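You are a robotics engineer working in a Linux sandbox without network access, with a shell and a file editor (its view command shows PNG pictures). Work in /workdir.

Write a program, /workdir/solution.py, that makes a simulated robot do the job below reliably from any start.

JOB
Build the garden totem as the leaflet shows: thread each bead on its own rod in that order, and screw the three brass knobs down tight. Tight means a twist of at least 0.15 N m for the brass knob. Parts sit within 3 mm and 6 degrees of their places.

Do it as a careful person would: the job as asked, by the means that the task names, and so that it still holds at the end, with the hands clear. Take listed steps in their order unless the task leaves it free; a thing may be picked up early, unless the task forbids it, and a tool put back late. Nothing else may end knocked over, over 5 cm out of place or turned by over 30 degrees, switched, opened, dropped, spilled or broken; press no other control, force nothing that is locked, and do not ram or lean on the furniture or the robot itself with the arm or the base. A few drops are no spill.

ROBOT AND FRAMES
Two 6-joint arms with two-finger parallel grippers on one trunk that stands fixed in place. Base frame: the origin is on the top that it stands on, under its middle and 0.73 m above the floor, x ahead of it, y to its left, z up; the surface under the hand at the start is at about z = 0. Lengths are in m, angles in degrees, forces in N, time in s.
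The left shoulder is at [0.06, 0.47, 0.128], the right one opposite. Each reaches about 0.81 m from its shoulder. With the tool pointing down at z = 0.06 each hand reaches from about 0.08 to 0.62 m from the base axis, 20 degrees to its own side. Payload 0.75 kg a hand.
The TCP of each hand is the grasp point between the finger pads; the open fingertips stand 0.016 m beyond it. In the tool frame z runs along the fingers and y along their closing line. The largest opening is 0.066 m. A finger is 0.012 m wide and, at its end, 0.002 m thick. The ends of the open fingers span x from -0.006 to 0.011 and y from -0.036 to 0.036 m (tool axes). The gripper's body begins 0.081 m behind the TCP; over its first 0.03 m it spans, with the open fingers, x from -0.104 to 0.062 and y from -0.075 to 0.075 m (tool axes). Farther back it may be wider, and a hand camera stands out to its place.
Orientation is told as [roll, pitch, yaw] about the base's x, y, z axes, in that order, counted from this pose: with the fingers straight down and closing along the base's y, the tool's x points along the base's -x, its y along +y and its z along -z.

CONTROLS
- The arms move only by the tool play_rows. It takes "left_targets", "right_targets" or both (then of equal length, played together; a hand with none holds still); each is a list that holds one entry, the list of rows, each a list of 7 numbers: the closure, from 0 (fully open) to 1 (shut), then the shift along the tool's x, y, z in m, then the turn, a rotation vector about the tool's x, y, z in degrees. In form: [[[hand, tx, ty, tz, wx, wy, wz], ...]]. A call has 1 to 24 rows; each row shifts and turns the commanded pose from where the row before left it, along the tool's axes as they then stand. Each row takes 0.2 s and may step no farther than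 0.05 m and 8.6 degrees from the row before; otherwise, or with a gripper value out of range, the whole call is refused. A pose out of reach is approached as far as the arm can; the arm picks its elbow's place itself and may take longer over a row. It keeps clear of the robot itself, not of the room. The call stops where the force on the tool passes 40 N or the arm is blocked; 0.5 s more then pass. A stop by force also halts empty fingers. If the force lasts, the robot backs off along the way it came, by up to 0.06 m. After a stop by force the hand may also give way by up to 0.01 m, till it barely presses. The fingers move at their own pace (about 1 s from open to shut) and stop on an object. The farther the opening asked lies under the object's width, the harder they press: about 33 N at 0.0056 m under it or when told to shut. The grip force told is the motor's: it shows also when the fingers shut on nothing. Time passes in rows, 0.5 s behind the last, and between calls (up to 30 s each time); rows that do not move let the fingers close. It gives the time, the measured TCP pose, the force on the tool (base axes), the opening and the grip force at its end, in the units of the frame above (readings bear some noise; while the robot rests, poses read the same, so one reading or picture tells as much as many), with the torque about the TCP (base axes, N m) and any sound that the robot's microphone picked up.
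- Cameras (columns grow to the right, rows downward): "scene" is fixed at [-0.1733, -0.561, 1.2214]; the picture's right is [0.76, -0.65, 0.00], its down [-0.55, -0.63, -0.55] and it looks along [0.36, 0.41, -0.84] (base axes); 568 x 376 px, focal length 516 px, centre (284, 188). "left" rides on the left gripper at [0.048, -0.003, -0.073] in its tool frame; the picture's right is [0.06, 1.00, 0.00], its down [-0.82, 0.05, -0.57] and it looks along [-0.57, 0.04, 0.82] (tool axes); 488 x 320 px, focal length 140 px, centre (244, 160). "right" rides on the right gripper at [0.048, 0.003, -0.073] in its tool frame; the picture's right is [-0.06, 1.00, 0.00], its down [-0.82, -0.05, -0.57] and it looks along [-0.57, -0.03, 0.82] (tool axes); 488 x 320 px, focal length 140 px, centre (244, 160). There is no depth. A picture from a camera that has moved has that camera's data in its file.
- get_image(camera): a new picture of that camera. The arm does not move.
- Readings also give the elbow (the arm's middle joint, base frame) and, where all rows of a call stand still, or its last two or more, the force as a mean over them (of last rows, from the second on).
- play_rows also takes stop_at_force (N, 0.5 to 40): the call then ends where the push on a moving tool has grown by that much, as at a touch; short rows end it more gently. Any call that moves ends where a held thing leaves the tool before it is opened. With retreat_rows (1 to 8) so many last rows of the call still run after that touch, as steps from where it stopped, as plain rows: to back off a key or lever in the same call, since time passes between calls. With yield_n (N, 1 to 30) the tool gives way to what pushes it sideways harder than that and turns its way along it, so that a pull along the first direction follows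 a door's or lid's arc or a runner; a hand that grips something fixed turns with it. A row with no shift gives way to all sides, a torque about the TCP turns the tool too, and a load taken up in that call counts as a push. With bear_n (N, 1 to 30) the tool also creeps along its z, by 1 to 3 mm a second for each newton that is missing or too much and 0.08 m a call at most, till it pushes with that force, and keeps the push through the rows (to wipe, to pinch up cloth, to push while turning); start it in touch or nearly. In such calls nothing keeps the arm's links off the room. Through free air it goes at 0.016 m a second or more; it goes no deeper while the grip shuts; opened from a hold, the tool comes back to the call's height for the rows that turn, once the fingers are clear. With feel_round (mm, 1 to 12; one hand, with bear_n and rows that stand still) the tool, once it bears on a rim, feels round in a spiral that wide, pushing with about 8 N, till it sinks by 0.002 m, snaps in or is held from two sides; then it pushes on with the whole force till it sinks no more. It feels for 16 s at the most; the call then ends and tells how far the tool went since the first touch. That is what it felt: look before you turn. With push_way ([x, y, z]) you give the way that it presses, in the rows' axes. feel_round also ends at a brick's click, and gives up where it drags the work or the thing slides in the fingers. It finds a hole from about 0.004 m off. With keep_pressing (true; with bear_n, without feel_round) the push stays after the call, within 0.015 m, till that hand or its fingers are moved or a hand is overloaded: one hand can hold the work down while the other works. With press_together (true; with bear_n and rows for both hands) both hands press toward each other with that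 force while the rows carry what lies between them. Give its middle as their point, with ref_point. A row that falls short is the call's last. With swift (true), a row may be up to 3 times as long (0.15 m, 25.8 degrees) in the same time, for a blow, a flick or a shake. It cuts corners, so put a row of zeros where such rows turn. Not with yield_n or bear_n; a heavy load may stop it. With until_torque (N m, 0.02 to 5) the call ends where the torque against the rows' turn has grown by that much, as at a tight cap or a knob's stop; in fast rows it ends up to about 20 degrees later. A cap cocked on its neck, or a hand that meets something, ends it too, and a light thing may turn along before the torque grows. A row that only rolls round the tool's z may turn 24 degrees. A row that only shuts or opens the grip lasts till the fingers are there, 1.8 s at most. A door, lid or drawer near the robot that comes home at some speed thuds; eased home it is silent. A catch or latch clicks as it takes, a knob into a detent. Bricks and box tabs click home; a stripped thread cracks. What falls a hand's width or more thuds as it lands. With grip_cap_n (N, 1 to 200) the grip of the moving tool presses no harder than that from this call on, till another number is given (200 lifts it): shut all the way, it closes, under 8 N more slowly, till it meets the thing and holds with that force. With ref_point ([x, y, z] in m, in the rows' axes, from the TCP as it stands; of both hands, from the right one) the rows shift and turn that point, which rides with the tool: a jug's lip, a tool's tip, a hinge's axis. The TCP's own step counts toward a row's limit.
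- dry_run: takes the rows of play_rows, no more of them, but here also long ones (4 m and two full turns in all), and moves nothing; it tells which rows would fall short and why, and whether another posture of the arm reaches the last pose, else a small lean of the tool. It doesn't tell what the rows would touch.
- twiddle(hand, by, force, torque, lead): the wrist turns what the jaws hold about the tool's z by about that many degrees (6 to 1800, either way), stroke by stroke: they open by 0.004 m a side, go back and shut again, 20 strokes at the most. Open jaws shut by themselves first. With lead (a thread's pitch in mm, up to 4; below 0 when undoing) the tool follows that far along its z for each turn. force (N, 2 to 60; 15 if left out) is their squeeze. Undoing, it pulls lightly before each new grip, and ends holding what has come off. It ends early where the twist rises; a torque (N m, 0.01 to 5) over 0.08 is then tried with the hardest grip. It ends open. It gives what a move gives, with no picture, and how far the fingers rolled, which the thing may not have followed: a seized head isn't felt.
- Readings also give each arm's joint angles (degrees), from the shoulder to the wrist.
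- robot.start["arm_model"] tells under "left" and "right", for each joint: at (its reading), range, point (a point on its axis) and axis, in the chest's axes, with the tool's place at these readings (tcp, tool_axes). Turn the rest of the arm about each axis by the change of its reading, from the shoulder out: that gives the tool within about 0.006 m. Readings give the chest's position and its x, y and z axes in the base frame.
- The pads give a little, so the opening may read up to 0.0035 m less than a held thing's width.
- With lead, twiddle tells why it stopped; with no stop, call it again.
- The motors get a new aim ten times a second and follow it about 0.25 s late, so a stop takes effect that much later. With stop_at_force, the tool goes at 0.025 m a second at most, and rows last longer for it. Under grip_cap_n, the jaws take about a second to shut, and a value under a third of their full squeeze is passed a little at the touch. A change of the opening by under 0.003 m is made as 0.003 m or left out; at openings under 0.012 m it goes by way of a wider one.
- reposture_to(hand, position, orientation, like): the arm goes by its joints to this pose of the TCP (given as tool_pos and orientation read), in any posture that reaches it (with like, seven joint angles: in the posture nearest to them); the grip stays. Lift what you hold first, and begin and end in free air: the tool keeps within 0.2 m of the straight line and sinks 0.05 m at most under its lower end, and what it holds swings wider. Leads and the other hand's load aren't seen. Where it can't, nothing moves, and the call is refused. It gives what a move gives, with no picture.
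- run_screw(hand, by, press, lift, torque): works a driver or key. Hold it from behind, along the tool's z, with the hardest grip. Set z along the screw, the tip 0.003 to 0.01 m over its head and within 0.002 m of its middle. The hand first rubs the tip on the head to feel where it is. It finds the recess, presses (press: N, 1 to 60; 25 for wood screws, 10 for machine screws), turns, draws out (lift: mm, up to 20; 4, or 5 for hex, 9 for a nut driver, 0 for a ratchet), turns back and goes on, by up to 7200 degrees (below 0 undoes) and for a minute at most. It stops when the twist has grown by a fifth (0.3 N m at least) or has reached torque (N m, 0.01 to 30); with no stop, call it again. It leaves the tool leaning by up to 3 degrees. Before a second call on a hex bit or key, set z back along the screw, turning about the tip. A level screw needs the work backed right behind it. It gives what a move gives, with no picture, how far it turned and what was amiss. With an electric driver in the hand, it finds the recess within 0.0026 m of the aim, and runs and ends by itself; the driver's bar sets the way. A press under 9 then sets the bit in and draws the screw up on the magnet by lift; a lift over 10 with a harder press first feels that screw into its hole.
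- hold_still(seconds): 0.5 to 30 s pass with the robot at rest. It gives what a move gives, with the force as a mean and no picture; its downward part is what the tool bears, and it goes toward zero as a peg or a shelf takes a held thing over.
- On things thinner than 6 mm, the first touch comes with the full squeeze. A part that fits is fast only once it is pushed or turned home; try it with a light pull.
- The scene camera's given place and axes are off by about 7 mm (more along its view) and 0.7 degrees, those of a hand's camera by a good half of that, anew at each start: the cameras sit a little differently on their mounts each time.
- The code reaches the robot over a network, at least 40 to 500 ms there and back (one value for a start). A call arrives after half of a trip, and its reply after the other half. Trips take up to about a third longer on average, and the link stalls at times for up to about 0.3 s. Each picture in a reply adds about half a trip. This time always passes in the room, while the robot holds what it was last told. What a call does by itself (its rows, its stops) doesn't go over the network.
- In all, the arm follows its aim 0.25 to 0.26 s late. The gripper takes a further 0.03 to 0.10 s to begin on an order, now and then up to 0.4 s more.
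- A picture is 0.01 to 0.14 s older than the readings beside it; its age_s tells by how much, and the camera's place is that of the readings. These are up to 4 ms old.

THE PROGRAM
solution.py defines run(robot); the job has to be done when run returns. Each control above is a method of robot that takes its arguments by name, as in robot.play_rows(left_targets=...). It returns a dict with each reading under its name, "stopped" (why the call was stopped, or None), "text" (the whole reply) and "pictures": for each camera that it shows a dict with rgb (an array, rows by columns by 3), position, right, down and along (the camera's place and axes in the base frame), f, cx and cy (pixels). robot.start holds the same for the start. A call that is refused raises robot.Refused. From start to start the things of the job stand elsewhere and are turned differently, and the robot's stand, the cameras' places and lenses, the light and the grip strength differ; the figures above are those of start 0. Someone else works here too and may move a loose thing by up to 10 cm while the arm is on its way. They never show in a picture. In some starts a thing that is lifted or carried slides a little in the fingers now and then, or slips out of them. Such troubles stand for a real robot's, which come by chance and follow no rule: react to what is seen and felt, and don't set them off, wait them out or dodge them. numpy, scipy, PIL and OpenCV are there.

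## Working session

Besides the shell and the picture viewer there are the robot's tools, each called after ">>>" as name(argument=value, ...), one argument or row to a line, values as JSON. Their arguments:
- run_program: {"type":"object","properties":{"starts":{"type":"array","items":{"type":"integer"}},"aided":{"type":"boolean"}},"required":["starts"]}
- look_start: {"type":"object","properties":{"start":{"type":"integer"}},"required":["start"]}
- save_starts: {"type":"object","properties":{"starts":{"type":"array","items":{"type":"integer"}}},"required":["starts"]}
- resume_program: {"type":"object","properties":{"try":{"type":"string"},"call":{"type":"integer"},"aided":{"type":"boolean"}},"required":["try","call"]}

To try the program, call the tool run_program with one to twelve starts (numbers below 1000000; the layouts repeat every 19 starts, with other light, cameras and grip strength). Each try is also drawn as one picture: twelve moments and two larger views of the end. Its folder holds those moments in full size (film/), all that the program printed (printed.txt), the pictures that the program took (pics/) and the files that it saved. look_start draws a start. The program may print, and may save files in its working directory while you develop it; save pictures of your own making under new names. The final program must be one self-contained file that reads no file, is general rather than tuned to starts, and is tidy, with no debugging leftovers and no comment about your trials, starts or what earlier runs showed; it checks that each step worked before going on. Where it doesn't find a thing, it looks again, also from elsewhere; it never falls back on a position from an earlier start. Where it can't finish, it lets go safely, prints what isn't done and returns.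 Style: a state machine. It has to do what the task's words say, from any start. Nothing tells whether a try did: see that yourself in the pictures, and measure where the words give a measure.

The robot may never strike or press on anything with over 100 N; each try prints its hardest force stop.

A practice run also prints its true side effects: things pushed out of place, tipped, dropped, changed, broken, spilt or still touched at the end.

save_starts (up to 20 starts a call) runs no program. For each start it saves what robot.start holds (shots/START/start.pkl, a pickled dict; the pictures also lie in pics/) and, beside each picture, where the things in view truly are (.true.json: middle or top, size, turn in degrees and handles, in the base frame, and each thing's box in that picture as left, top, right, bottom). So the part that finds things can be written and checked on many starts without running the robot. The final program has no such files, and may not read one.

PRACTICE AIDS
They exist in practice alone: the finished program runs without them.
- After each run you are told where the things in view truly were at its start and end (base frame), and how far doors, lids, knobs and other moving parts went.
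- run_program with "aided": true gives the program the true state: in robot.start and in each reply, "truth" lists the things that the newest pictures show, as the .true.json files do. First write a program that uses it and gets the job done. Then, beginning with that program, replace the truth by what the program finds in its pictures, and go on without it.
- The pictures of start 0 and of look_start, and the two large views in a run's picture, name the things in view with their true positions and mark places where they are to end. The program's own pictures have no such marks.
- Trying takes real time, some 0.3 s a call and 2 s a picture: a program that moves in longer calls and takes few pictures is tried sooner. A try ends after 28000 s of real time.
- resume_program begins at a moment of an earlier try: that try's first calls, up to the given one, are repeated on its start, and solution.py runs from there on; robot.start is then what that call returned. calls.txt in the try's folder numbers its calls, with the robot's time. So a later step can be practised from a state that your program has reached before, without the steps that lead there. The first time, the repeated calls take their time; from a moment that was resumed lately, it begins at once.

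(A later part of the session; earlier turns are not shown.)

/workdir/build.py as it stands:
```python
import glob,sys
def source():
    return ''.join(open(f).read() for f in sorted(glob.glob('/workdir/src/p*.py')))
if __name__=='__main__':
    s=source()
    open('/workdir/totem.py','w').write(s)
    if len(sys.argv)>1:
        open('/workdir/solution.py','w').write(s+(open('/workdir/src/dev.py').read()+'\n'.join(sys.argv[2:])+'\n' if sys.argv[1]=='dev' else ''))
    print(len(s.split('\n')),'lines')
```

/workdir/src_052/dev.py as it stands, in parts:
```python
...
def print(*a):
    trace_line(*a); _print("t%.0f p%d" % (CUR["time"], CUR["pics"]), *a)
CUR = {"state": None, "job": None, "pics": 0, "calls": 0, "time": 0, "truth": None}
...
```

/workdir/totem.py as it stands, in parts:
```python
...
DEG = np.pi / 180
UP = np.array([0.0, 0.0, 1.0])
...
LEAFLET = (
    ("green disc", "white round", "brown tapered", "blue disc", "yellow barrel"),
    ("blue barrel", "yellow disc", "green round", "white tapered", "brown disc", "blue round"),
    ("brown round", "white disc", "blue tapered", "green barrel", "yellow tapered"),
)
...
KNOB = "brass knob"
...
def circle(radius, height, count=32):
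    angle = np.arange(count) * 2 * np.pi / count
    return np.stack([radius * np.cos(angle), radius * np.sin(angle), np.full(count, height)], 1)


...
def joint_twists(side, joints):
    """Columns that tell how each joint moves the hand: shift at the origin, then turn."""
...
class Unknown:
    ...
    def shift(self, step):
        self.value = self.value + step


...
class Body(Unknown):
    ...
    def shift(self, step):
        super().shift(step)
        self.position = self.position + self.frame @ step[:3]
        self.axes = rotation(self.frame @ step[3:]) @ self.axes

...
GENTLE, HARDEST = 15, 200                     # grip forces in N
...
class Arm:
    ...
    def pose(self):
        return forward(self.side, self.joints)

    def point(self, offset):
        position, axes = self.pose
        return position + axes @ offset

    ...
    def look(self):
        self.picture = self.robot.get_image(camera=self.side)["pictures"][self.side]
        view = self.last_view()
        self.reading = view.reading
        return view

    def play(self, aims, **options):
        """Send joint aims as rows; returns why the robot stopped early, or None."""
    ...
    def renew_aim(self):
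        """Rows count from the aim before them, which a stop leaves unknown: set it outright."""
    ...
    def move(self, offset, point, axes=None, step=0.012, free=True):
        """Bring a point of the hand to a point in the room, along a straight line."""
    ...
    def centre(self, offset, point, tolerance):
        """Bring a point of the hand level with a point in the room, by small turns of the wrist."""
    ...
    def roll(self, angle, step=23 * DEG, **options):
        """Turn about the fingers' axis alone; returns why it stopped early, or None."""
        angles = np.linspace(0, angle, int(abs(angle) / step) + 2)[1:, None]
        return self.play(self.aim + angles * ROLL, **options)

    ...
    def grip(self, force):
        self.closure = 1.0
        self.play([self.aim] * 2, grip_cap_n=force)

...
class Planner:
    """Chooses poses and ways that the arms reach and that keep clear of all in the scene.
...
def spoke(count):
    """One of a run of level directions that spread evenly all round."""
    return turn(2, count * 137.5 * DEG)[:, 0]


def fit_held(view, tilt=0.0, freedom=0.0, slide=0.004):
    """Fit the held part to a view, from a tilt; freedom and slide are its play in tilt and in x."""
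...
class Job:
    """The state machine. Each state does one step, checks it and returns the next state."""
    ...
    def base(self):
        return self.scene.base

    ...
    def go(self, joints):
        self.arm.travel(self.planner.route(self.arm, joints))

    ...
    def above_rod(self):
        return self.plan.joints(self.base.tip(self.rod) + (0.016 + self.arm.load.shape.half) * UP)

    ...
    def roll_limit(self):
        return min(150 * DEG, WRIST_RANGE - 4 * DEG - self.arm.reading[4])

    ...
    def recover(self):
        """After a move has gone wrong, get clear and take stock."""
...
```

```bash
cd /workdir; sed -n 1,225p src/p5_plan.py | grep -v '^\s*$' | cut -c1-120; sed -n 243,306p src/p5_plan.py
```

```text
# ---------------------------------------------------------------------------------------------
# Planning poses and ways
# ---------------------------------------------------------------------------------------------
JOINT_RANGE = np.array([[-75.3, -95, 20, -120, 20, -165], [75.3, 66, 144, 120, 123.5, 165]]) * DEG
WRIST_RANGE = 260 * DEG                       # of the wrist's bend and roll together
AZIMUTHS = np.arange(24)[:, None] * 15 * DEG
HOVER = 0.006                                 # a part's height over a rod before it goes on
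BACK_OFF = 0.06                               # how far from a grasp the hand stops to look
# Poses of the left hand, which the right hand mirrors: x, y, z, and azimuth and lean in degrees.
PARKED = (0.26, 0.45, 0.26, 0, 0)
TOUR = ((0.22, 0.30, 0.23, 0, 0), (0.39, 0.30, 0.23, 0, 0), (0.40, 0.12, 0.26, 0, 8),
        (0.26, 0.10, 0.26, 0, 0), (0.24, 0.14, 0.26, 35, 25), (0.28, 0.22, 0.23, 70, 35),
        (0.38, 0.18, 0.25, 105, 25), (0.40, 0.04, 0.26, 50, 20), (0.32, 0.30, 0.16, 60, 10),
        (0.22, 0.33, 0.14, -50, 10))
# Boxes round the hand, in millimetres along the tool's axes: from x, |y|, z, to x, |y|, z, and the
# room that each has to keep. For the fingers, y counts from the pad.
FINGER_BOXES = np.array([[-4, 0, 10, 10, 4, 16, 1], [-8, 0, 0, 13, 8, 10, 2],
                         [-14, 0, -16, 16, 15, 0, 4], [-25, 0, -45, 21, 30, -16, 5],
                         [-30, 0, -80, 22, 38, -45, 5]]) / 1000
BODY_BOXES = np.array([[-37, 0, -105, 37, 40, -80, 6], [-37, 40, -105, 37, 78, -75, 7],
                       [37, 0, -115, 68, 25, -62, 7], [-122, 0, -145, 40, 35, -92, 8],
                       [-45, 0, -245, 45, 45, -145, 10]]) / 1000
def station(side, x, y, z, azimuth, lean):
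    sign = SIDES[side]
    return inverse(side, np.array([x, sign * y, z]), hand_pose(-sign * azimuth * DEG, lean * DEG))
def hand_boxes(gap, load=None):
    boxes = np.r_[FINGER_BOXES + np.array([0, 1, 0, 0, 1, 0, 0]) * gap / 2, BODY_BOXES]
    if load is None:
        return boxes
    low, high = (load.position + sign * load.shape.extent(sign * load.axis) for sign in (-1, 1))
    return np.r_[boxes, [[low[0], 0, low[2], *high, 0.002]]]
def box_corners(boxes):
    picks = np.array(list(product((0, 3), (1, 4), (2, 5))))
    return np.concatenate([boxes[:, picks], boxes[:, picks] * [1, -1, 1]], 1)
def backwards(axes):
    """The direction from which the hand comes to a grasp: between its own axis and the vertical."""
    return unit(UP - axes[..., 2])
def upright(load):
    """Hand axes that stand a held part upright, one for each azimuth."""
    return turn(2, AZIMUTHS[:, 0]) @ swing(TOOL_DOWN @ load.axis, UP) @ TOOL_DOWN
@dataclass
class Plan:
    """A pose for one hand, with a part that it holds or is to hold at a point in the room."""
    cost: float
    side: str = None
    axes: np.ndarray = None
    point: np.ndarray = None
    load: Part = None
    gap: float = None         # the opening for which there is room
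    on_rod: bool = False
    def __bool__(self):
        return bool(np.isfinite(self.cost))
    def joints(self, point):
        return inverse(self.side, point - self.axes @ self.load.position, self.axes, LEAST_BEND)
    @property
    def way_out(self):
        return BACK_OFF * backwards(self.axes)
def cheapest(plans):
    return min(plans, key=lambda plan: plan.cost, default=Plan(np.inf))
class Planner:
    """Chooses poses and ways that the arms reach and that keep clear of all in the scene.
    In a tight place, slack gives up that much of the room that is otherwise kept.
    """
    def __init__(self, scene, arms, slack=0.0):
        self.scene, self.arms, self.base, self.slack = scene, arms, scene.base, slack
        self.tips = np.array([self.base.tip(rod) for rod in RODS])
        balls = [(*point, ROD_RADIUS) for rod in RODS
                 for point in np.linspace(self.base.top(rod), self.tips[rod] - ROD_RADIUS * UP, 14)]
        for part in scene.loose + self.base.parts:
            ring = max(part.shape.radius - part.shape.half, 0.003)
            balls += [(*point, part.shape.half)
                      for point in part.world(circle(ring, 0, int(ring / 0.0016) + 2))]
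        self.balls = np.array(balls)
    def opening(self, part, spare):
        return min(WIDEST, 2 * part.shape.radius + max(spare - 2 * self.slack, 0.008))
    def headroom(self, points):
        """How far points are from the table and the slabs, the leaflet and the robot's stands."""
        x, y, z = np.moveaxis(points, -1, 0)
        up, across, off = np.moveaxis(self.scene.leaflet.local(points), -1, 0)
        sheet = np.maximum.reduce([off, abs(across) - SHEET_SIZE[1] / 2, up - SHEET_SIZE[0]])
        beside = abs(y - self.scene.board.position[1]) - BOARD_SIZE[1] / 2
        shoulder = np.hypot(x - SHOULDERS["left"][0], abs(y) - SHOULDERS["left"][1])
        return np.minimum.reduce([
            z, self.scene.board.distance(points), self.base.distance(points), sheet - 0.004,
            np.maximum(0.13 - beside, z - 0.06), np.hypot(x, y) - 0.06,
            np.maximum(shoulder - 0.07, z - 0.2)])
    def tip_room(self, positions, axes, gap):
        corners = box_corners(hand_boxes(gap)[:1])[0]
        return self.headroom(positions[..., None, :] + corners @ np.swapaxes(axes, -1, -2)).min(-1)
    def room(self, side, joints, gap, load=None):
        """For each pose, the spare room round each piece of the hand and round the forearm."""
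        positions, axes = forward(side, joints)
        boxes = hand_boxes(gap, load)
        corners = positions[:, None] + box_corners(boxes).reshape(-1, 3) @ np.swapaxes(axes, 1, 2)
        fixed = self.headroom(corners).reshape(len(joints), len(boxes), 16).min(2)
        local = (self.balls[:, :3] - positions[:, None]) @ axes
        local[..., 1] = abs(local[..., 1])
        pose, ball = np.nonzero((abs(local - [-0.03, 0, -0.09]) < [0.125, 0.11, 0.16]).all(2))
        near = local[pose, ball, None]
        outside = np.maximum(np.maximum(boxes[:, :3] - near, near - boxes[:, 3:6]), 0)
        loose = np.full(fixed.shape, 0.06)
        np.minimum.at(loose, pose, np.linalg.norm(outside, axis=2) - self.balls[ball, 3:])
        wrists = positions - HAND * axes[..., 2]
        along = (turn(2, joints[:, 0]) @ turn(1, joints[:, 1] + joints[:, 2]))[..., 2]
        apart = np.linspace(wrists, wrists - FOREARM * along, 11)[:, :, None] - self.tips
        apart[..., 2] = np.maximum(apart[..., 2], 0)
        rods = np.linalg.norm(apart, axis=3).min((0, 2)) - 0.055
        return np.c_[fixed - boxes[:, 6], loose - boxes[:, 6], rods] + self.slack
    def strain(self, side, joints):
        """A cost that grows towards the ends of the joints' ranges and is infinite beyond them."""
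        q, elbow = joints - self.arms[side].calibration.joints.value, joints[..., 2]
        inside = ((q > JOINT_RANGE[0]) & (q < JOINT_RANGE[1])).all(-1)
        inside &= (q[..., 4] + abs(q[..., 5]) < WRIST_RANGE) & (elbow > JOINT_RANGE[0, 2])
        cost = 0.5 * np.exp((JOINT_RANGE[0, 2] - elbow) / (10 * DEG))
        return np.where(inside, cost + 0.03 * q[..., 5] ** 2 + 0.1 * q[..., 3] ** 2, np.inf)
    def assess(self, side, positions, axes, way_out, gap, cost, load=None, most=120):
        """Add the costs of poses, and of the way out of them, to what they cost so far."""
        stops = [inverse(side, positions + share * way_out, axes) for share in (0, 0.5, 1)]
        cost = cost + np.maximum(self.strain(side, stops[0]), self.strain(side, stops[2]))
        order = np.argsort(cost)[:np.isfinite(cost).sum()]
        for first in range(0, len(order), most):
            batch = order[first:first + most]
            if cost[batch[0]] > cost[order[:first]].min(initial=np.inf) + 1:
                cost[order[first:]] = np.inf
                break
            for joints in stops if np.any(way_out) else stops[:1]:
                room = self.room(side, joints[batch], gap, load)
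                crowding = 0.15 * np.exp(-np.maximum(room, 0) / 0.004).sum(1)
                cost[batch] += np.where(room.min(1, initial=1) < 0, np.inf, crowding)
                batch = batch[np.isfinite(cost[batch])]
        return cost
    def route(self, arm, goal):
        """The corners of a short and clear way to these joint angles."""
        side, legs = arm.side, {}
        def lifts(joints):
            position, axes = forward(side, joints)
            low, high = (position + UP * max(level - position[2], 0.02) for level in (0.13, 0.25))
            inward = high + 0.2 * (SHOULDERS[side] - position) * [1, 1, 0] + 0.02 * UP
            swung = joints - [0, 18 * DEG, 0, 0, 0, 0]
            return [*inverse(side, np.array([low, high, inward]), axes, 15 * DEG), swung]
        def leg(a, b):
            if (a, b) not in legs:
                steps = step_count(side, nodes[a], nodes[b], 0.015, 7 * DEG)
                path = np.linspace(nodes[a], nodes[b], int(steps) + 2)
                room = self.room(side, path, arm.gap, arm.load).min(1)
                cost = 0.15 + 0.02 * steps + np.exp(-room / 0.004)[1:-1].sum()
                legs[a, b] = cost if room.min() > min(ends.min(), 0) - 0.002 else np.inf
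            return legs[a, b]
        nodes = [arm.joints, *lifts(arm.joints), goal, *lifts(goal), station(side, *PARKED)]
        ends = self.room(side, np.array([arm.joints, goal]), arm.gap, arm.load)
        usable = np.isfinite(self.strain(side, np.array(nodes)))
        ways = ([], [1], [2], [1, 2], [3], [1, 3], [4], [1, 4])
        best, best_cost = None, np.inf
        for hub, out, back in product(([], [10]), ways, ways):
            vias = out + hub + [via + 5 for via in back[::-1]]
            cost = 0 if usable[vias].all() else np.inf
            for a, b in zip([0] + vias, vias + [5]):
                cost += leg(a, b) if cost + 0.15 + len(hub) < best_cost else np.inf
            if cost < best_cost:
                best, best_cost = vias + [5], cost
        if best is None:
            raise Interrupted("there is no clear way")
        return [nodes[k] for k in best]
    def viewpoint(self, arm, points, near, taken=(), steep=1.0):
        """Joint angles for a close picture of the first point that shows the others as well.
        The camera keeps away from the views already taken, and the pose keeps to the joint angles
        near; steep says how much it is to look from above.
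        """
        poses = hand_pose(AZIMUTHS, np.array([-12, 0, 15, 30]) * DEG).reshape(-1, 3, 3)
        spots = np.array(list(product((-70, -35, 0, 30, 45), (-50, 0, 50), (40, 65, 110)))) / 1000
        positions = points[0] - (spots @ np.swapaxes(poses, 1, 2)).reshape(-1, 3)
        axes, view = np.repeat(poses, len(spots), 0), arm.last_view()
        seen = view.sees(view.from_tool((points - positions[:, None]) @ axes), view.bare, 0)
        sight = positions + axes @ arm.calibration.camera_position - points[0]
        cost = (4 * (1 - seen.mean(1)) + np.linalg.norm(sight, axis=1) / 0.07
                + steep * angle_between(sight, UP)
                + 0.6 * np.linalg.norm(inverse(arm.side, positions, axes) - near, axis=1))
        for other in taken:
            cost += 3 * np.exp(-angle_between(sight, other.position - points[0]) / 0.5)
        cost[~seen[:, 0] | (positions[:, 2] < 0.06)] = np.inf
        cost = self.assess(arm.side, positions, axes, 0.0, arm.gap + 0.01, cost, arm.load)
        if not np.isfinite(cost.min()):
            raise Interrupted("there is no place to look from")
        return inverse(arm.side, positions[cost.argmin()], axes[cost.argmin()])
    def mounting(self, side, load, rod):
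        """The best pose in which to let a held part go on its rod."""
        slant, half, top = angle_between(load.axis, -UP), load.shape.half, self.base.top(rod)
        axes = self.base.level @ upright(load)
        if load.kind == KNOB:
            axes = swing(-UP, self.screwing(side, self.tips[rod]).axes[:, 2]) @ axes
            true = slant < 6 * DEG and abs(load.position[0]) < 0.003 and load.position[2] > 0
            falls, allowed = np.array([THREAD]), true and side == self.screwing_side(rod)
        else:
            highest = max(np.linalg.norm(self.tips[rod] - top) - 0.02, 0.003)
            falls = np.minimum([0.003, 0.018, 0.03, 0.04, 0.05, 0.057, 0.064], highest)
            allowed = slant < 38 * DEG
        if not allowed:
            return Plan(np.inf)
        axes, falls = np.tile(axes, (len(falls), 1, 1)), np.repeat(falls, len(AZIMUTHS))
        points = top + np.outer(falls + half, self.base.axes[:, 2])
        positions, gap = points - axes @ load.position, self.opening(load, 0.009)
        joints = inverse(side, positions, axes)
        detour = np.linalg.norm(joints - self.arms[side].joints, axis=1)
        if load.kind == KNOB:                 # the wrist is wound back for a long first stroke
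            detour = 7 * abs(joints[:, 5] + 140 * DEG)
        way_out = self.tips[rod] + (HOVER + half) * UP - points
        cost = self.assess(side, positions, axes, way_out, gap,
                           (falls / 0.06) ** 2 + (slant / (25 * DEG)) ** 2 + 0.15 * detour)
        return Plan(cost.min(), side, axes[cost.argmin()], points[cost.argmin()], load, gap, True)

    def spots(self, shape, side, rod):
        """Free places on the board in this arm's reach, and how badly each suits the rod's arm."""
        board, balls = self.scene.board, self.balls
        points = grid(np.arange(0.14, 0.52, 0.02), np.arange(-0.4, 0.41, 0.02), board.position[2])
        points = points.reshape(-1, 3)
        free = (np.linalg.norm(points[:, None, :2] - balls[:, :2], axis=2) - balls[:, 3]).min(1)
        free = np.minimum(free, -self.base.inside(points) - 0.02) - shape.radius
        reach, next_reach = (np.linalg.norm((points - SHOULDERS[arm])[:, :2], axis=1)
                             for arm in (side, self.screwing_side(rod) or side))
        cost = (2 * np.exp(-free / 0.02) + 9 * ramp(next_reach, 0.52, 0.62)
                + ramp(reach, 0.45, 0.7) + ramp(-reach, -0.32, -0.2))
        cramped = np.minimum(free, board.inside(points) - shape.radius) < 0.012
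        cost[cramped | (reach > 0.68)] = np.inf
        best = np.argsort(cost)[:60:2]
        return points[best], cost[best]

    def relay(self, side, load, rod):
        """The best pose in which to stand a held part on the board, for a new grasp."""
        spots, spot_costs = self.spots(load.shape, side, rod)
        standing, gap = upright(load), self.opening(load, 0.01)
        slant = angle_between(load.axis, -UP)
        tilts = np.unique(np.minimum(np.array([0, 10, 20, 30, 75, 90, 100, 180]) * DEG, slant))
        eases = np.outer(tilts, unit(np.cross(standing[..., 2], -UP))).reshape(-1, 3)
        axes = Rotation.from_rotvec(eases).as_matrix() @ np.tile(standing, (len(tilts), 1, 1))
        axes = axes[axes[:, 2, 2] < -np.cos(55 * DEG)]
        tops = axes @ load.axis
        tilts = angle_between(tops, UP)
        towards = unit((SHOULDERS[side] - spots) * [1, 1, 0]) @ unit(tops * [1, 1, 0]).T
        lying = 4.5 - towards + 5 * (abs(tilts - 85 * DEG) > 20 * DEG)
        cost = spot_costs[:, None] + np.where(tilts < 40 * DEG, tilts / (15 * DEG), lying)
        points = (spots[:, None] + np.outer(load.shape.extent(-tops[:, 2]), UP)).reshape(-1, 3)
        axes = np.tile(axes, (len(spots), 1, 1))
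        clear = self.tip_room(points - axes @ load.position, axes, gap)
        points[:, 2] += np.maximum(0.0025 - clear, 0.0005)
        cost = self.assess(side, points - axes @ load.position, axes, BACK_OFF * backwards(axes),
                           gap, cost.ravel() + 3)
        return Plan(cost.min(), side, axes[cost.argmin()], points[cost.argmin()], load, gap)
```

```bash
cd /workdir; cat > x1.py <<'E'
def m1(v): return "(%.1f %.1f %.1f)" % tuple(np.asarray(v) * 1000)
K = {"k": 0}
Job.wanted = lambda self, rod: KNOB
Job.turn_of = lambda self, rod: rod != (1, 0, 2)[K["k"] // 10]
_mounting = Planner.mounting
def mounting(self, side, load, rod):
    keep = self.base.stacks[rod]; self.base.stacks[rod] = list(LEAFLET[rod])
    try: return _mounting(self, side, load, rod)
    finally: self.base.stacks[rod] = keep
Planner.mounting = mounting
def wobble(self, offset, wide, **options):
    wrist = joint_twists(self.side, self.joints)[:, 3:5]
    moves = wrist[:3] + np.cross(wrist[3:].T, self.point(offset)).T
    radii = np.r_[np.linspace(0.25, 1, 38), np.linspace(0.9, 0, 10)] * wide
    spiral = radii[:, None] * np.tile(circle(1, 0, 8)[:, :2], (6, 1))
    return self.play(self.aim + spiral @ np.linalg.inv(moves[:2]).T @ np.eye(6)[3:5], **options)
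def experiment(self):
    arm, load, tip, k = self.arm, self.arm.load, self.base.tip(self.rod), K["k"]
    K["k"] += 1; S = k % 5; mouth = load.mouth; t0 = CUR["time"]
    self.attempts.clear()
    T = tip + 0.0022 * spoke(k + 2 * (k // 5))
    self.go(self.above_rod()); arm.grip(HARDEST)
    arm.move(mouth, T + 0.008 * UP, self.plan.axes, step=0.004); arm.centre(mouth, T, 0.0007)
    arm.move(mouth, T - (0.010, 0.015, 0.013, 0.007, 0.007)[S] * UP, step=0.003, free=False)
    A = arm.pose[1]
    def at(): return m1((arm.point(mouth) - tip) @ A)
    s = "S%d r%d %s off %s at %s" % (S, self.rod, arm.side[0], m1((T - tip) @ A), at())
    bear = dict(bear_n=4) if S >= 3 else {}
    if S in (2, 3): wobble(arm, mouth, 0.005, **bear); s += " wob " + at()
    if S == 4:
        r = arm.play([arm.aim] * 4, bear_n=3, feel_round=4, push_way=(-UP @ arm.pose[1]).tolist()); s += " feel%d " % bool(r) + at()
    stroke = self.roll_limit() - arm.reading[5]
    arm.roll(stroke, 13 * DEG, **bear); s += " rolled " + at()
    if bear: arm.aim, arm.aim_known = arm.reading, False; arm.renew_aim()
    before = arm.pose[0]
    arm.shift(0.014 * UP, step=0.003, free=False); rise = (arm.pose[0] - before)[2]; s += " rise %.1f" % (rise * 1000)
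    if rise < 0.011:
        arm.move(np.zeros(3), before + 0.021 * UP, step=0.003, free=False); rise = (arm.pose[0] - before)[2]; s += " %.1f" % (rise * 1000)
        s += " CAUGHT" if rise < 0.0145 else " free"
    else: s += " free"
    v = arm.look(); s += " dz %.1f p%d" % (fit_held(v, slide=0).value[2] * 1000, CUR["pics"])
    if "CAUGHT" in s: arm.move(np.zeros(3), before + 0.007 * UP, step=0.003, free=False)
    arm.roll(-stroke - 15 * DEG)
    print(s, "%.0fs" % (CUR["time"] - t0))
    if K["k"] >= 20: return None
    self.recover()
    if K["k"] % 10 == 0: self.rod = (1, 0, 2)[K["k"] // 10]; return self.inspect
    return self.aim
experiment.__name__ = "thread"
Job.thread = experiment
STOP = lambda job: CUR["time"] > 950
E
python build.py dev "$(cat x1.py)"; python -c "import solution"
```

```text
2084 lines
```

>>> run_program(
  starts=[76,80,84,86],
  aided=true,
)

```text
start 76: the program ran to its end; ended at 990 s after 458 calls; force stops 0; side effects: totem knob is still touched; picture: runs/053_start76/film.png
truly, at the start (base frame, m): totem base middle [0.285, 0.023, 0.101], turned 35.0 degrees; disc bead middle [0.35, 0.349, 0.021], turned 90.0 degrees; round bead middle [0.237, -0.252, 0.026], turned -128.0 degrees; tapered bead middle [0.237, -0.386, 0.012], turned 77.0 degrees; disc bead middle [0.469, 0.267, 0.021], turned 86.0 degrees; barrel bead middle [0.193, 0.289, 0.018], turned -10.0 degrees; barrel bead middle [0.284, 0.233, 0.025], turned -95.0 degrees; disc bead middle [0.478, -0.151, 0.021], turned 4.0 degrees; round bead middle [0.295, -0.173, 0.026], turned -4.0 degrees; tapered bead middle [0.255, 0.302, 0.024], turned -101.0 degrees; disc bead middle [0.496, -0.241, 0.018], turned -74.0 degrees; round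 bead middle [0.421, -0.35, 0.026], turned -24.0 degrees; round bead middle [0.35, 0.267, 0.026], turned 90.0 degrees; disc bead middle [0.442, 0.386, 0.021], turned 93.0 degrees; tapered bead middle [0.343, -0.327, 0.024], turned -17.0 degrees; barrel bead middle [0.418, -0.297, 0.025], turned -87.0 degrees
truly, at the end (base frame, m): totem base middle [0.351, 0.357, 0.1], turned -74.0 degrees; disc bead middle [0.412, 0.443, 0.009], turned 22.0 degrees; round bead middle [0.237, -0.252, 0.026], turned -128.0 degrees; tapered bead middle [0.237, -0.387, 0.012], turned 77.0 degrees; disc bead middle [0.476, 0.274, 0.021], turned 82.0 degrees; barrel bead middle [0.193, 0.289, 0.018], turned -10.0 degrees; barrel bead middle [0.264, 0.353, 0.025], turned 56.0 degrees; disc bead middle [0.478, -0.151, 0.021], turned 4.0 degrees; round bead middle [0.295, -0.173, 0.026], turned -4.0 degrees; tapered bead middle [0.235, 0.33, 0.024], turned -79.0 degrees; disc bead middle [0.497, -0.241, 0.018], turned -74.0 degrees; round bead middle [0.421, -0.35, 0.026], turned -24.0 degrees; round bead middle [0.428, 0.34, 0.026], turned -31.0 degrees; disc bead middle [0.444, 0.385, 0.021], turned 91.0 degrees; tapered bead middle [0.343, -0.327, 0.024], turned -17.0 degrees; barrel bead middle [0.418, -0.297, 0.025], turned -87.0 degrees
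t204 p31 S0 r1 l off (-0.6 -2.1 0.0) at (-1.7 -1.3 -2.5) rolled (-2.7 -0.5 -3.5) rise 11.6 free dz -0.0 p31 22s
t238 p33 S1 r1 l off (-1.0 2.0 -0.0) at (0.1 4.1 0.0) rolled (-1.6 4.3 1.7) rise -0.3 5.3 CAUGHT dz 0.3 p33 30s
t249 p35     ! 249.0 [] stopped in row 22 (left hand): the held thing left the tool; the commanded pose is now the measured one
t249 p35 put_down: stopped in row 22 (left hand): the held thing left the tool; the commanded pose is now the measured one
t488 p70 S2 r1 l off (2.2 0.4 0.1) at (3.0 -0.9 -4.5) wob (3.2 -0.8 -4.3) rolled (1.0 -2.7 -2.7) rise 7.6 7.6 CAUGHT dz 2.7 p70 40s
t494 p70     ! 493.9 ['heard: thud'] None
t497 p71     ! 497.2 [] stopped in row 9 (left hand): the held thing left the tool; the commanded pose is now the measured one
t497 p71 search: stopped in row 9 (left hand): the held thing left the tool; the commanded pose is now the measured one
t760 p106 S3 r1 l off (-0.9 -2.0 0.0) at (1.5 -2.3 -7.4) wob (-3.7 -3.0 -7.8) rolled (-0.5 -3.2 -6.6) rise 13.6 free dz -9.6 p106 36s
t856 p114 S4 r1 l off (-0.8 2.1 -0.1) at (1.7 -1.1 -5.0) feel0 (-2.2 -1.6 -6.1) rolled (-3.9 -3.2 -4.6) rise 14.9 free dz -10.3 p114 42s
t986 p127 S0 r1 l off (1.2 1.8 -0.0) at (4.8 0.8 7.0) rolled (1.5 4.3 11.7) rise 12.9 free dz -6.7 p127 25s
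t989 p128 END t989 c460 p128 cpu65 set() [0, 0, 0] grip 33.0

start 80: the program ran to its end; ended at 983 s after 451 calls; force stops 0; side effects: none; picture: runs/053_start80/film.png
truly, at the start (base frame, m): totem base middle [0.275, -0.01, 0.101], turned 35.0 degrees; disc bead middle [0.305, 0.356, 0.021], turned -1.0 degrees; round bead middle [0.29, -0.345, 0.026], turned -178.0 degrees; tapered bead middle [0.23, -0.287, 0.024], turned -17.0 degrees; disc bead middle [0.339, 0.188, 0.021], turned -107.0 degrees; barrel bead middle [0.181, 0.296, 0.015], turned -90.0 degrees; barrel bead middle [0.287, 0.293, 0.025], turned 154.0 degrees; disc bead middle [0.44, -0.155, 0.021], turned 90.0 degrees; round bead middle [0.465, -0.223, 0.026], turned 103.0 degrees; tapered bead middle [0.228, 0.359, 0.024], turned -114.0 degrees; disc bead middle [0.444, -0.298, 0.021], turned -169.0 degrees; round bead middle [0.371, -0.249, 0.026], turned -46.0 degrees; round bead middle [0.35, 0.267, 0.026], turned 90.0 degrees; disc bead middle [0.445, 0.352, 0.021], turned 19.0 degrees; tapered bead middle [0.325, -0.159, 0.024], turned 165.0 degrees; barrel bead middle [0.429, -0.394, 0.015], turned -1.0 degrees
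truly, at the end (base frame, m): totem base middle [0.275, -0.01, 0.101], turned 35.0 degrees; disc bead middle [0.305, 0.356, 0.021], turned -1.0 degrees; round bead middle [0.29, -0.345, 0.026], turned -178.0 degrees; tapered bead middle [0.23, -0.287, 0.024], turned -17.0 degrees; barrel bead middle [0.181, 0.296, 0.015], turned -90.0 degrees; disc bead middle [0.44, -0.155, 0.021], turned 90.0 degrees; round bead middle [0.465, -0.223, 0.026], turned 103.0 degrees; tapered bead middle [0.228, 0.359, 0.024], turned -114.0 degrees; round bead middle [0.371, -0.249, 0.026], turned -46.0 degrees; disc bead middle [0.445, 0.352, 0.021], turned 19.0 degrees; tapered bead middle [0.325, -0.159, 0.024], turned 165.0 degrees; barrel bead middle [0.429, -0.394, 0.015], turned -1.0 degrees; brass knob middle [0.223, -0.219, 0.023], turned 10.0 degrees; brass knob middle [0.241, -0.197, 0.028], turned -83.0 degrees; brass knob middle [0.256, -0.007, 0.053], turned -57.0 degrees; bead board middle [0.35, 0.015, 0.006], turned -90.0 degrees
t177 p29     ! 176.8 ['heard: thud'] stopped in row 24 (right hand): the held thing left the tool; the commanded pose is now the measured one
t177 p29 aim: stopped in row 24 (right hand): the held thing left the tool; the commanded pose is now the measured one
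t912 p118     ! 912.0 [] stopped in row 8 (right hand): the held thing left the tool; the commanded pose is now the measured one
t912 p118 grasp: stopped in row 8 (right hand): the held thing left the tool; the commanded pose is now the measured one
t983 p123 END t983 c453 p123 cpu105 set() [0, 0, 0] grip 17.0

start 84: the program ran to its end; ended at 996 s after 369 calls; force stops 0; side effects: none; picture: runs/053_start84/film.png
truly, at the start (base frame, m): totem base middle [0.31, 0.065, 0.101], turned -90.0 degrees; disc bead middle [0.314, 0.388, 0.021], turned -144.0 degrees; round bead middle [0.169, -0.202, 0.014], turned 170.0 degrees; tapered bead middle [0.183, -0.315, 0.012], turned 139.0 degrees; disc bead middle [0.456, 0.37, 0.021], turned -53.0 degrees; barrel bead middle [0.212, 0.198, 0.025], turned -24.0 degrees; barrel bead middle [0.218, 0.347, 0.025], turned 3.0 degrees; disc bead middle [0.41, -0.083, 0.021], turned -25.0 degrees; round bead middle [0.26, -0.105, 0.026], turned 90.0 degrees; tapered bead middle [0.226, 0.423, 0.024], turned 150.0 degrees; disc bead middle [0.327, -0.309, 0.021], turned -14.0 degrees; round bead middle [0.318, -0.126, 0.026], turned 175.0 degrees; round bead middle [0.35, 0.317, 0.026], turned 90.0 degrees; disc bead middle [0.35, 0.235, 0.021], turned 90.0 degrees; tapered bead middle [0.436, -0.261, 0.024], turned 88.0 degrees; barrel bead middle [0.364, -0.195, 0.025], turned -113.0 degrees
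truly, at the end (base frame, m): totem base middle [0.325, 0.128, 0.101], turned -98.0 degrees; disc bead middle [0.314, 0.388, 0.021], turned -144.0 degrees; round bead middle [0.169, -0.202, 0.014], turned 170.0 degrees; tapered bead middle [0.183, -0.315, 0.012], turned 139.0 degrees; disc bead middle [0.456, 0.37, 0.021], turned -53.0 degrees; barrel bead middle [0.212, 0.198, 0.025], turned -24.0 degrees; barrel bead middle [0.218, 0.347, 0.025], turned 3.0 degrees; disc bead middle [0.41, -0.083, 0.021], turned -25.0 degrees; round bead middle [0.26, -0.105, 0.026], turned 90.0 degrees; tapered bead middle [0.226, 0.423, 0.024], turned 150.0 degrees; disc bead middle [0.327, -0.309, 0.021], turned -14.0 degrees; round bead middle [0.318, -0.126, 0.026], turned 175.0 degrees; round bead middle [0.35, 0.317, 0.026], turned 90.0 degrees; disc bead middle [0.359, 0.275, 0.021], turned 94.0 degrees; tapered bead middle [0.422, 0.079, 0.024], turned 72.0 degrees; brass knob middle [0.419, 0.255, 0.024], turned 28.0 degrees
t190 p26 S0 r1 l off (-0.6 -2.1 -0.0) at (0.2 0.4 3.3) rolled (0.3 0.2 4.0) rise 0.2 5.9 CAUGHT dz 1.2 p26 31s
t229 p28 S1 r1 l off (-1.0 2.0 -0.1) at (-0.9 0.6 4.4) rolled (-0.2 1.1 5.3) rise 0.3 6.5 CAUGHT dz 0.5 p28 33s
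t276 p30 S2 r1 l off (2.1 -0.8 0.0) at (1.4 -2.1 0.9) wob (-1.6 -1.0 2.3) rolled (-0.6 -0.5 2.4) rise 12.8 free dz -0.3 p30 42s
t330 p32 S3 r1 l off (-2.0 -0.8 0.0) at (-0.9 0.1 4.2) wob (-0.7 0.3 5.7) rolled (0.1 0.9 8.0) rise 0.3 6.9 CAUGHT dz -1.8 p32 48s
t360 p33     ! 360.3 [] stopped in row 4 (left hand): it sank and bears again, or is held from two sides; the commanded pose is now th
t380 p34 S4 r1 l off (0.9 2.0 -0.0) at (1.5 2.4 1.1) feel1 (-1.0 0.6 5.3) rolled (-0.3 0.6 7.8) rise 0.3 6.0 CAUGHT dz -1.8 p34 44s
t410 p36 S0 r1 l off (2.1 0.5 0.0) at (2.0 1.0 0.9) rolled (1.3 3.0 1.5) rise 13.0 free dz 0.0 p36 24s
t446 p38 S1 r1 l off (-1.3 -1.8 -0.0) at (-1.2 0.3 4.2) rolled (-0.5 0.9 5.2) rise 1.4 7.6 CAUGHT dz 0.8 p38 30s
t494 p40 S2 r1 l off (-0.3 2.2 -0.0) at (-1.6 0.8 4.6) wob (-1.4 0.9 5.8) rolled (-0.5 1.2 7.3) rise 0.9 6.5 CAUGHT dz -2.1 p40 42s
t544 p42 S3 r1 l off (1.7 -1.4 0.0) at (0.9 -0.9 -0.2) wob (-1.7 0.9 4.6) rolled (-2.7 -2.0 6.7) rise 0.4 6.9 CAUGHT dz -2.0 p42 44s
t570 p43     ! 570.3 [] stopped in row 4 (left hand): it sank and bears again, or is held from two sides; the commanded pose is now th
t590 p44 S4 r1 l off (-2.1 -0.7 -0.0) at (-0.9 -0.7 1.1) feel1 (0.0 -0.4 3.8) rolled (0.0 -0.5 6.3) rise 0.5 5.2 CAUGHT dz 0.0 p44 41s
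t627 p47 S0 r0 l off (-1.8 1.3 -0.0) at (-0.6 0.5 4.7) rolled (-0.1 0.7 5.8) rise 9.8 17.8 free dz 1.1 p47 31s
t720 p63 S1 r0 l off (2.2 0.3 0.0) at (2.3 0.2 8.2) rolled (1.4 -0.7 10.8) rise 8.7 16.9 free dz -7.0 p63 29s
t760 p65 S2 r0 l off (-1.4 -1.7 0.0) at (-2.8 -3.7 11.6) wob (-2.2 -1.7 16.7) rolled (-0.3 -0.4 17.2) rise 13.3 free dz -8.6 p65 35s
t869 p73 S3 r0 l off (-0.1 2.2 -0.0) at (-0.6 0.7 4.8) wob (0.1 0.9 7.6) rolled (0.4 0.6 8.2) rise 9.0 17.1 free dz -2.6 p73 39s
t895 p76     ! 895.1 [] stopped in row 4 (left hand): it sank and bears again, or is held from two sides; the commanded pose is now th
t909 p77 S4 r0 l off (1.6 -1.5 0.0) at (-1.0 -3.6 3.2) feel1 (-2.1 -3.4 23.5) rolled (2.7 -0.2 47.0) rise 13.4 free dz -6.1 p77 32s
t996 p86 END t996 c371 p86 cpu38 set() [0, 0, 0] grip 32.7

start 86: the program ran to its end; ended at 984 s after 442 calls; force stops 0; side effects: totem knob is still touched; picture: runs/053_start86/film.png
truly, at the start (base frame, m): totem base middle [0.31, 0.015, 0.101], turned -90.0 degrees; disc bead middle [0.35, 0.349, 0.021], turned 90.0 degrees; round bead middle [0.188, -0.293, 0.014], turned 14.0 degrees; tapered bead middle [0.251, -0.339, 0.024], turned 9.0 degrees; disc bead middle [0.419, 0.264, 0.021], turned -178.0 degrees; barrel bead middle [0.188, 0.17, 0.013], turned -77.0 degrees; barrel bead middle [0.224, 0.29, 0.025], turned 55.0 degrees; disc bead middle [0.41, -0.023, 0.021], turned -71.0 degrees; round bead middle [0.449, -0.32, 0.026], turned 142.0 degrees; tapered bead middle [0.26, 0.349, 0.024], turned 90.0 degrees; disc bead middle [0.345, -0.32, 0.021], turned 59.0 degrees; round bead middle [0.455, -0.222, 0.026], turned 176.0 degrees; round bead middle [0.35, 0.267, 0.026], turned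 90.0 degrees; disc bead middle [0.439, 0.351, 0.021], turned -7.0 degrees; tapered bead middle [0.364, -0.21, 0.024], turned -107.0 degrees; barrel bead middle [0.274, -0.17, 0.025], turned -136.0 degrees
truly, at the end (base frame, m): totem base middle [0.322, 0.082, 0.101], turned -97.0 degrees; disc bead middle [0.35, 0.349, 0.021], turned 90.0 degrees; round bead middle [0.188, -0.293, 0.014], turned 14.0 degrees; tapered bead middle [0.251, -0.339, 0.024], turned 9.0 degrees; disc bead middle [0.419, 0.264, 0.021], turned -178.0 degrees; barrel bead middle [0.188, 0.17, 0.013], turned -77.0 degrees; barrel bead middle [0.224, 0.29, 0.025], turned 55.0 degrees; disc bead middle [0.41, -0.023, 0.021], turned -71.0 degrees; round bead middle [0.449, -0.32, 0.026], turned 142.0 degrees; tapered bead middle [0.26, 0.349, 0.024], turned 90.0 degrees; disc bead middle [0.345, -0.32, 0.021], turned 59.0 degrees; round bead middle [0.455, -0.222, 0.026], turned 176.0 degrees; round bead middle [0.35, 0.267, 0.026], turned 90.0 degrees; disc bead middle [0.439, 0.351, 0.021], turned -7.0 degrees; tapered bead middle [0.364, -0.21, 0.024], turned -107.0 degrees; barrel bead middle [0.274, -0.17, 0.025], turned -136.0 degrees
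t170 p26 S0 r1 l off (-0.6 -2.1 0.0) at (-0.5 0.7 1.7) rolled (0.2 0.4 3.2) rise 0.2 2.6 CAUGHT dz 0.2 p26 31s
t206 p28 S1 r1 l off (-1.0 2.0 -0.1) at (-0.1 1.8 1.6) rolled (0.4 2.8 2.3) rise -0.2 2.5 CAUGHT dz 0.3 p28 30s
t252 p30 S2 r1 l off (2.1 -0.7 0.0) at (0.1 0.8 2.0) wob (-0.2 1.2 1.6) rolled (0.2 0.8 2.6) rise 0.2 1.0 CAUGHT dz 0.2 p30 41s
t297 p32 S3 r1 l off (-2.0 -0.8 -0.0) at (-1.9 1.1 -1.3) wob (-1.0 5.4 2.5) rolled (-0.1 5.8 4.3) rise 0.3 2.1 CAUGHT dz -0.5 p32 40s
t347 p34 S4 r1 l off (0.9 2.0 -0.0) at (-0.7 1.9 2.3) feel0 (0.5 -4.5 -1.5) rolled (6.0 -0.5 -1.1) rise 10.7 18.3 free dz -2.4 p34 45s
t373 p36 S0 r1 l off (2.1 0.5 -0.0) at (-0.1 0.9 1.2) rolled (1.7 2.7 -2.9) rise 11.2 free dz -0.1 p36 20s
t409 p38 S1 r1 l off (-1.3 -1.8 0.0) at (-0.8 0.8 2.7) rolled (0.1 1.3 3.3) rise 0.2 3.0 CAUGHT dz 0.8 p38 31s
t457 p40 S2 r1 l off (-0.3 2.2 -0.0) at (-1.4 1.1 3.1) wob (-1.4 2.5 1.9) rolled (-0.4 2.4 3.5) rise 0.2 2.4 CAUGHT dz 0.8 p40 42s
t500 p42 S3 r1 l off (1.7 -1.4 -0.0) at (1.6 -1.2 -1.0) wob (-0.6 0.6 4.2) rolled (0.2 1.0 6.2) rise 0.4 3.1 CAUGHT dz -2.2 p42 38s
t552 p44 S4 r1 l off (-2.2 -0.1 0.0) at (-1.5 1.0 0.7) feel0 (-0.3 1.0 0.5) rolled (0.1 1.9 4.2) rise 0.2 3.6 CAUGHT dz -0.7 p44 46s
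t630 p52 S0 r0 l off (-1.8 1.3 -0.0) at (0.9 1.9 2.3) rolled (0.6 1.3 4.6) rise 10.1 9.3 CAUGHT dz -0.7 p52 28s
t659 p54 S1 r0 l off (2.2 0.3 0.0) at (4.5 -0.1 4.8) rolled (1.6 -3.1 14.0) rise 10.8 17.9 free dz -12.5 p54 26s
t838 p82 S2 r0 l off (-1.4 -1.7 -0.0) at (-0.6 -0.1 4.7) wob (1.3 0.5 8.9) rolled (1.6 3.0 11.0) rise 14.3 free dz -7.6 p82 33s
t981 p95 S3 r0 l off (-0.1 2.2 -0.0) at (0.9 1.5 2.9) wob (-0.8 2.9 4.3) rolled (-1.1 1.5 5.1) rise 9.5 18.3 free dz -0.8 p95 38s
t984 p96 END t984 c444 p96 cpu52 set() [0, 0, 0] grip 32.1
```

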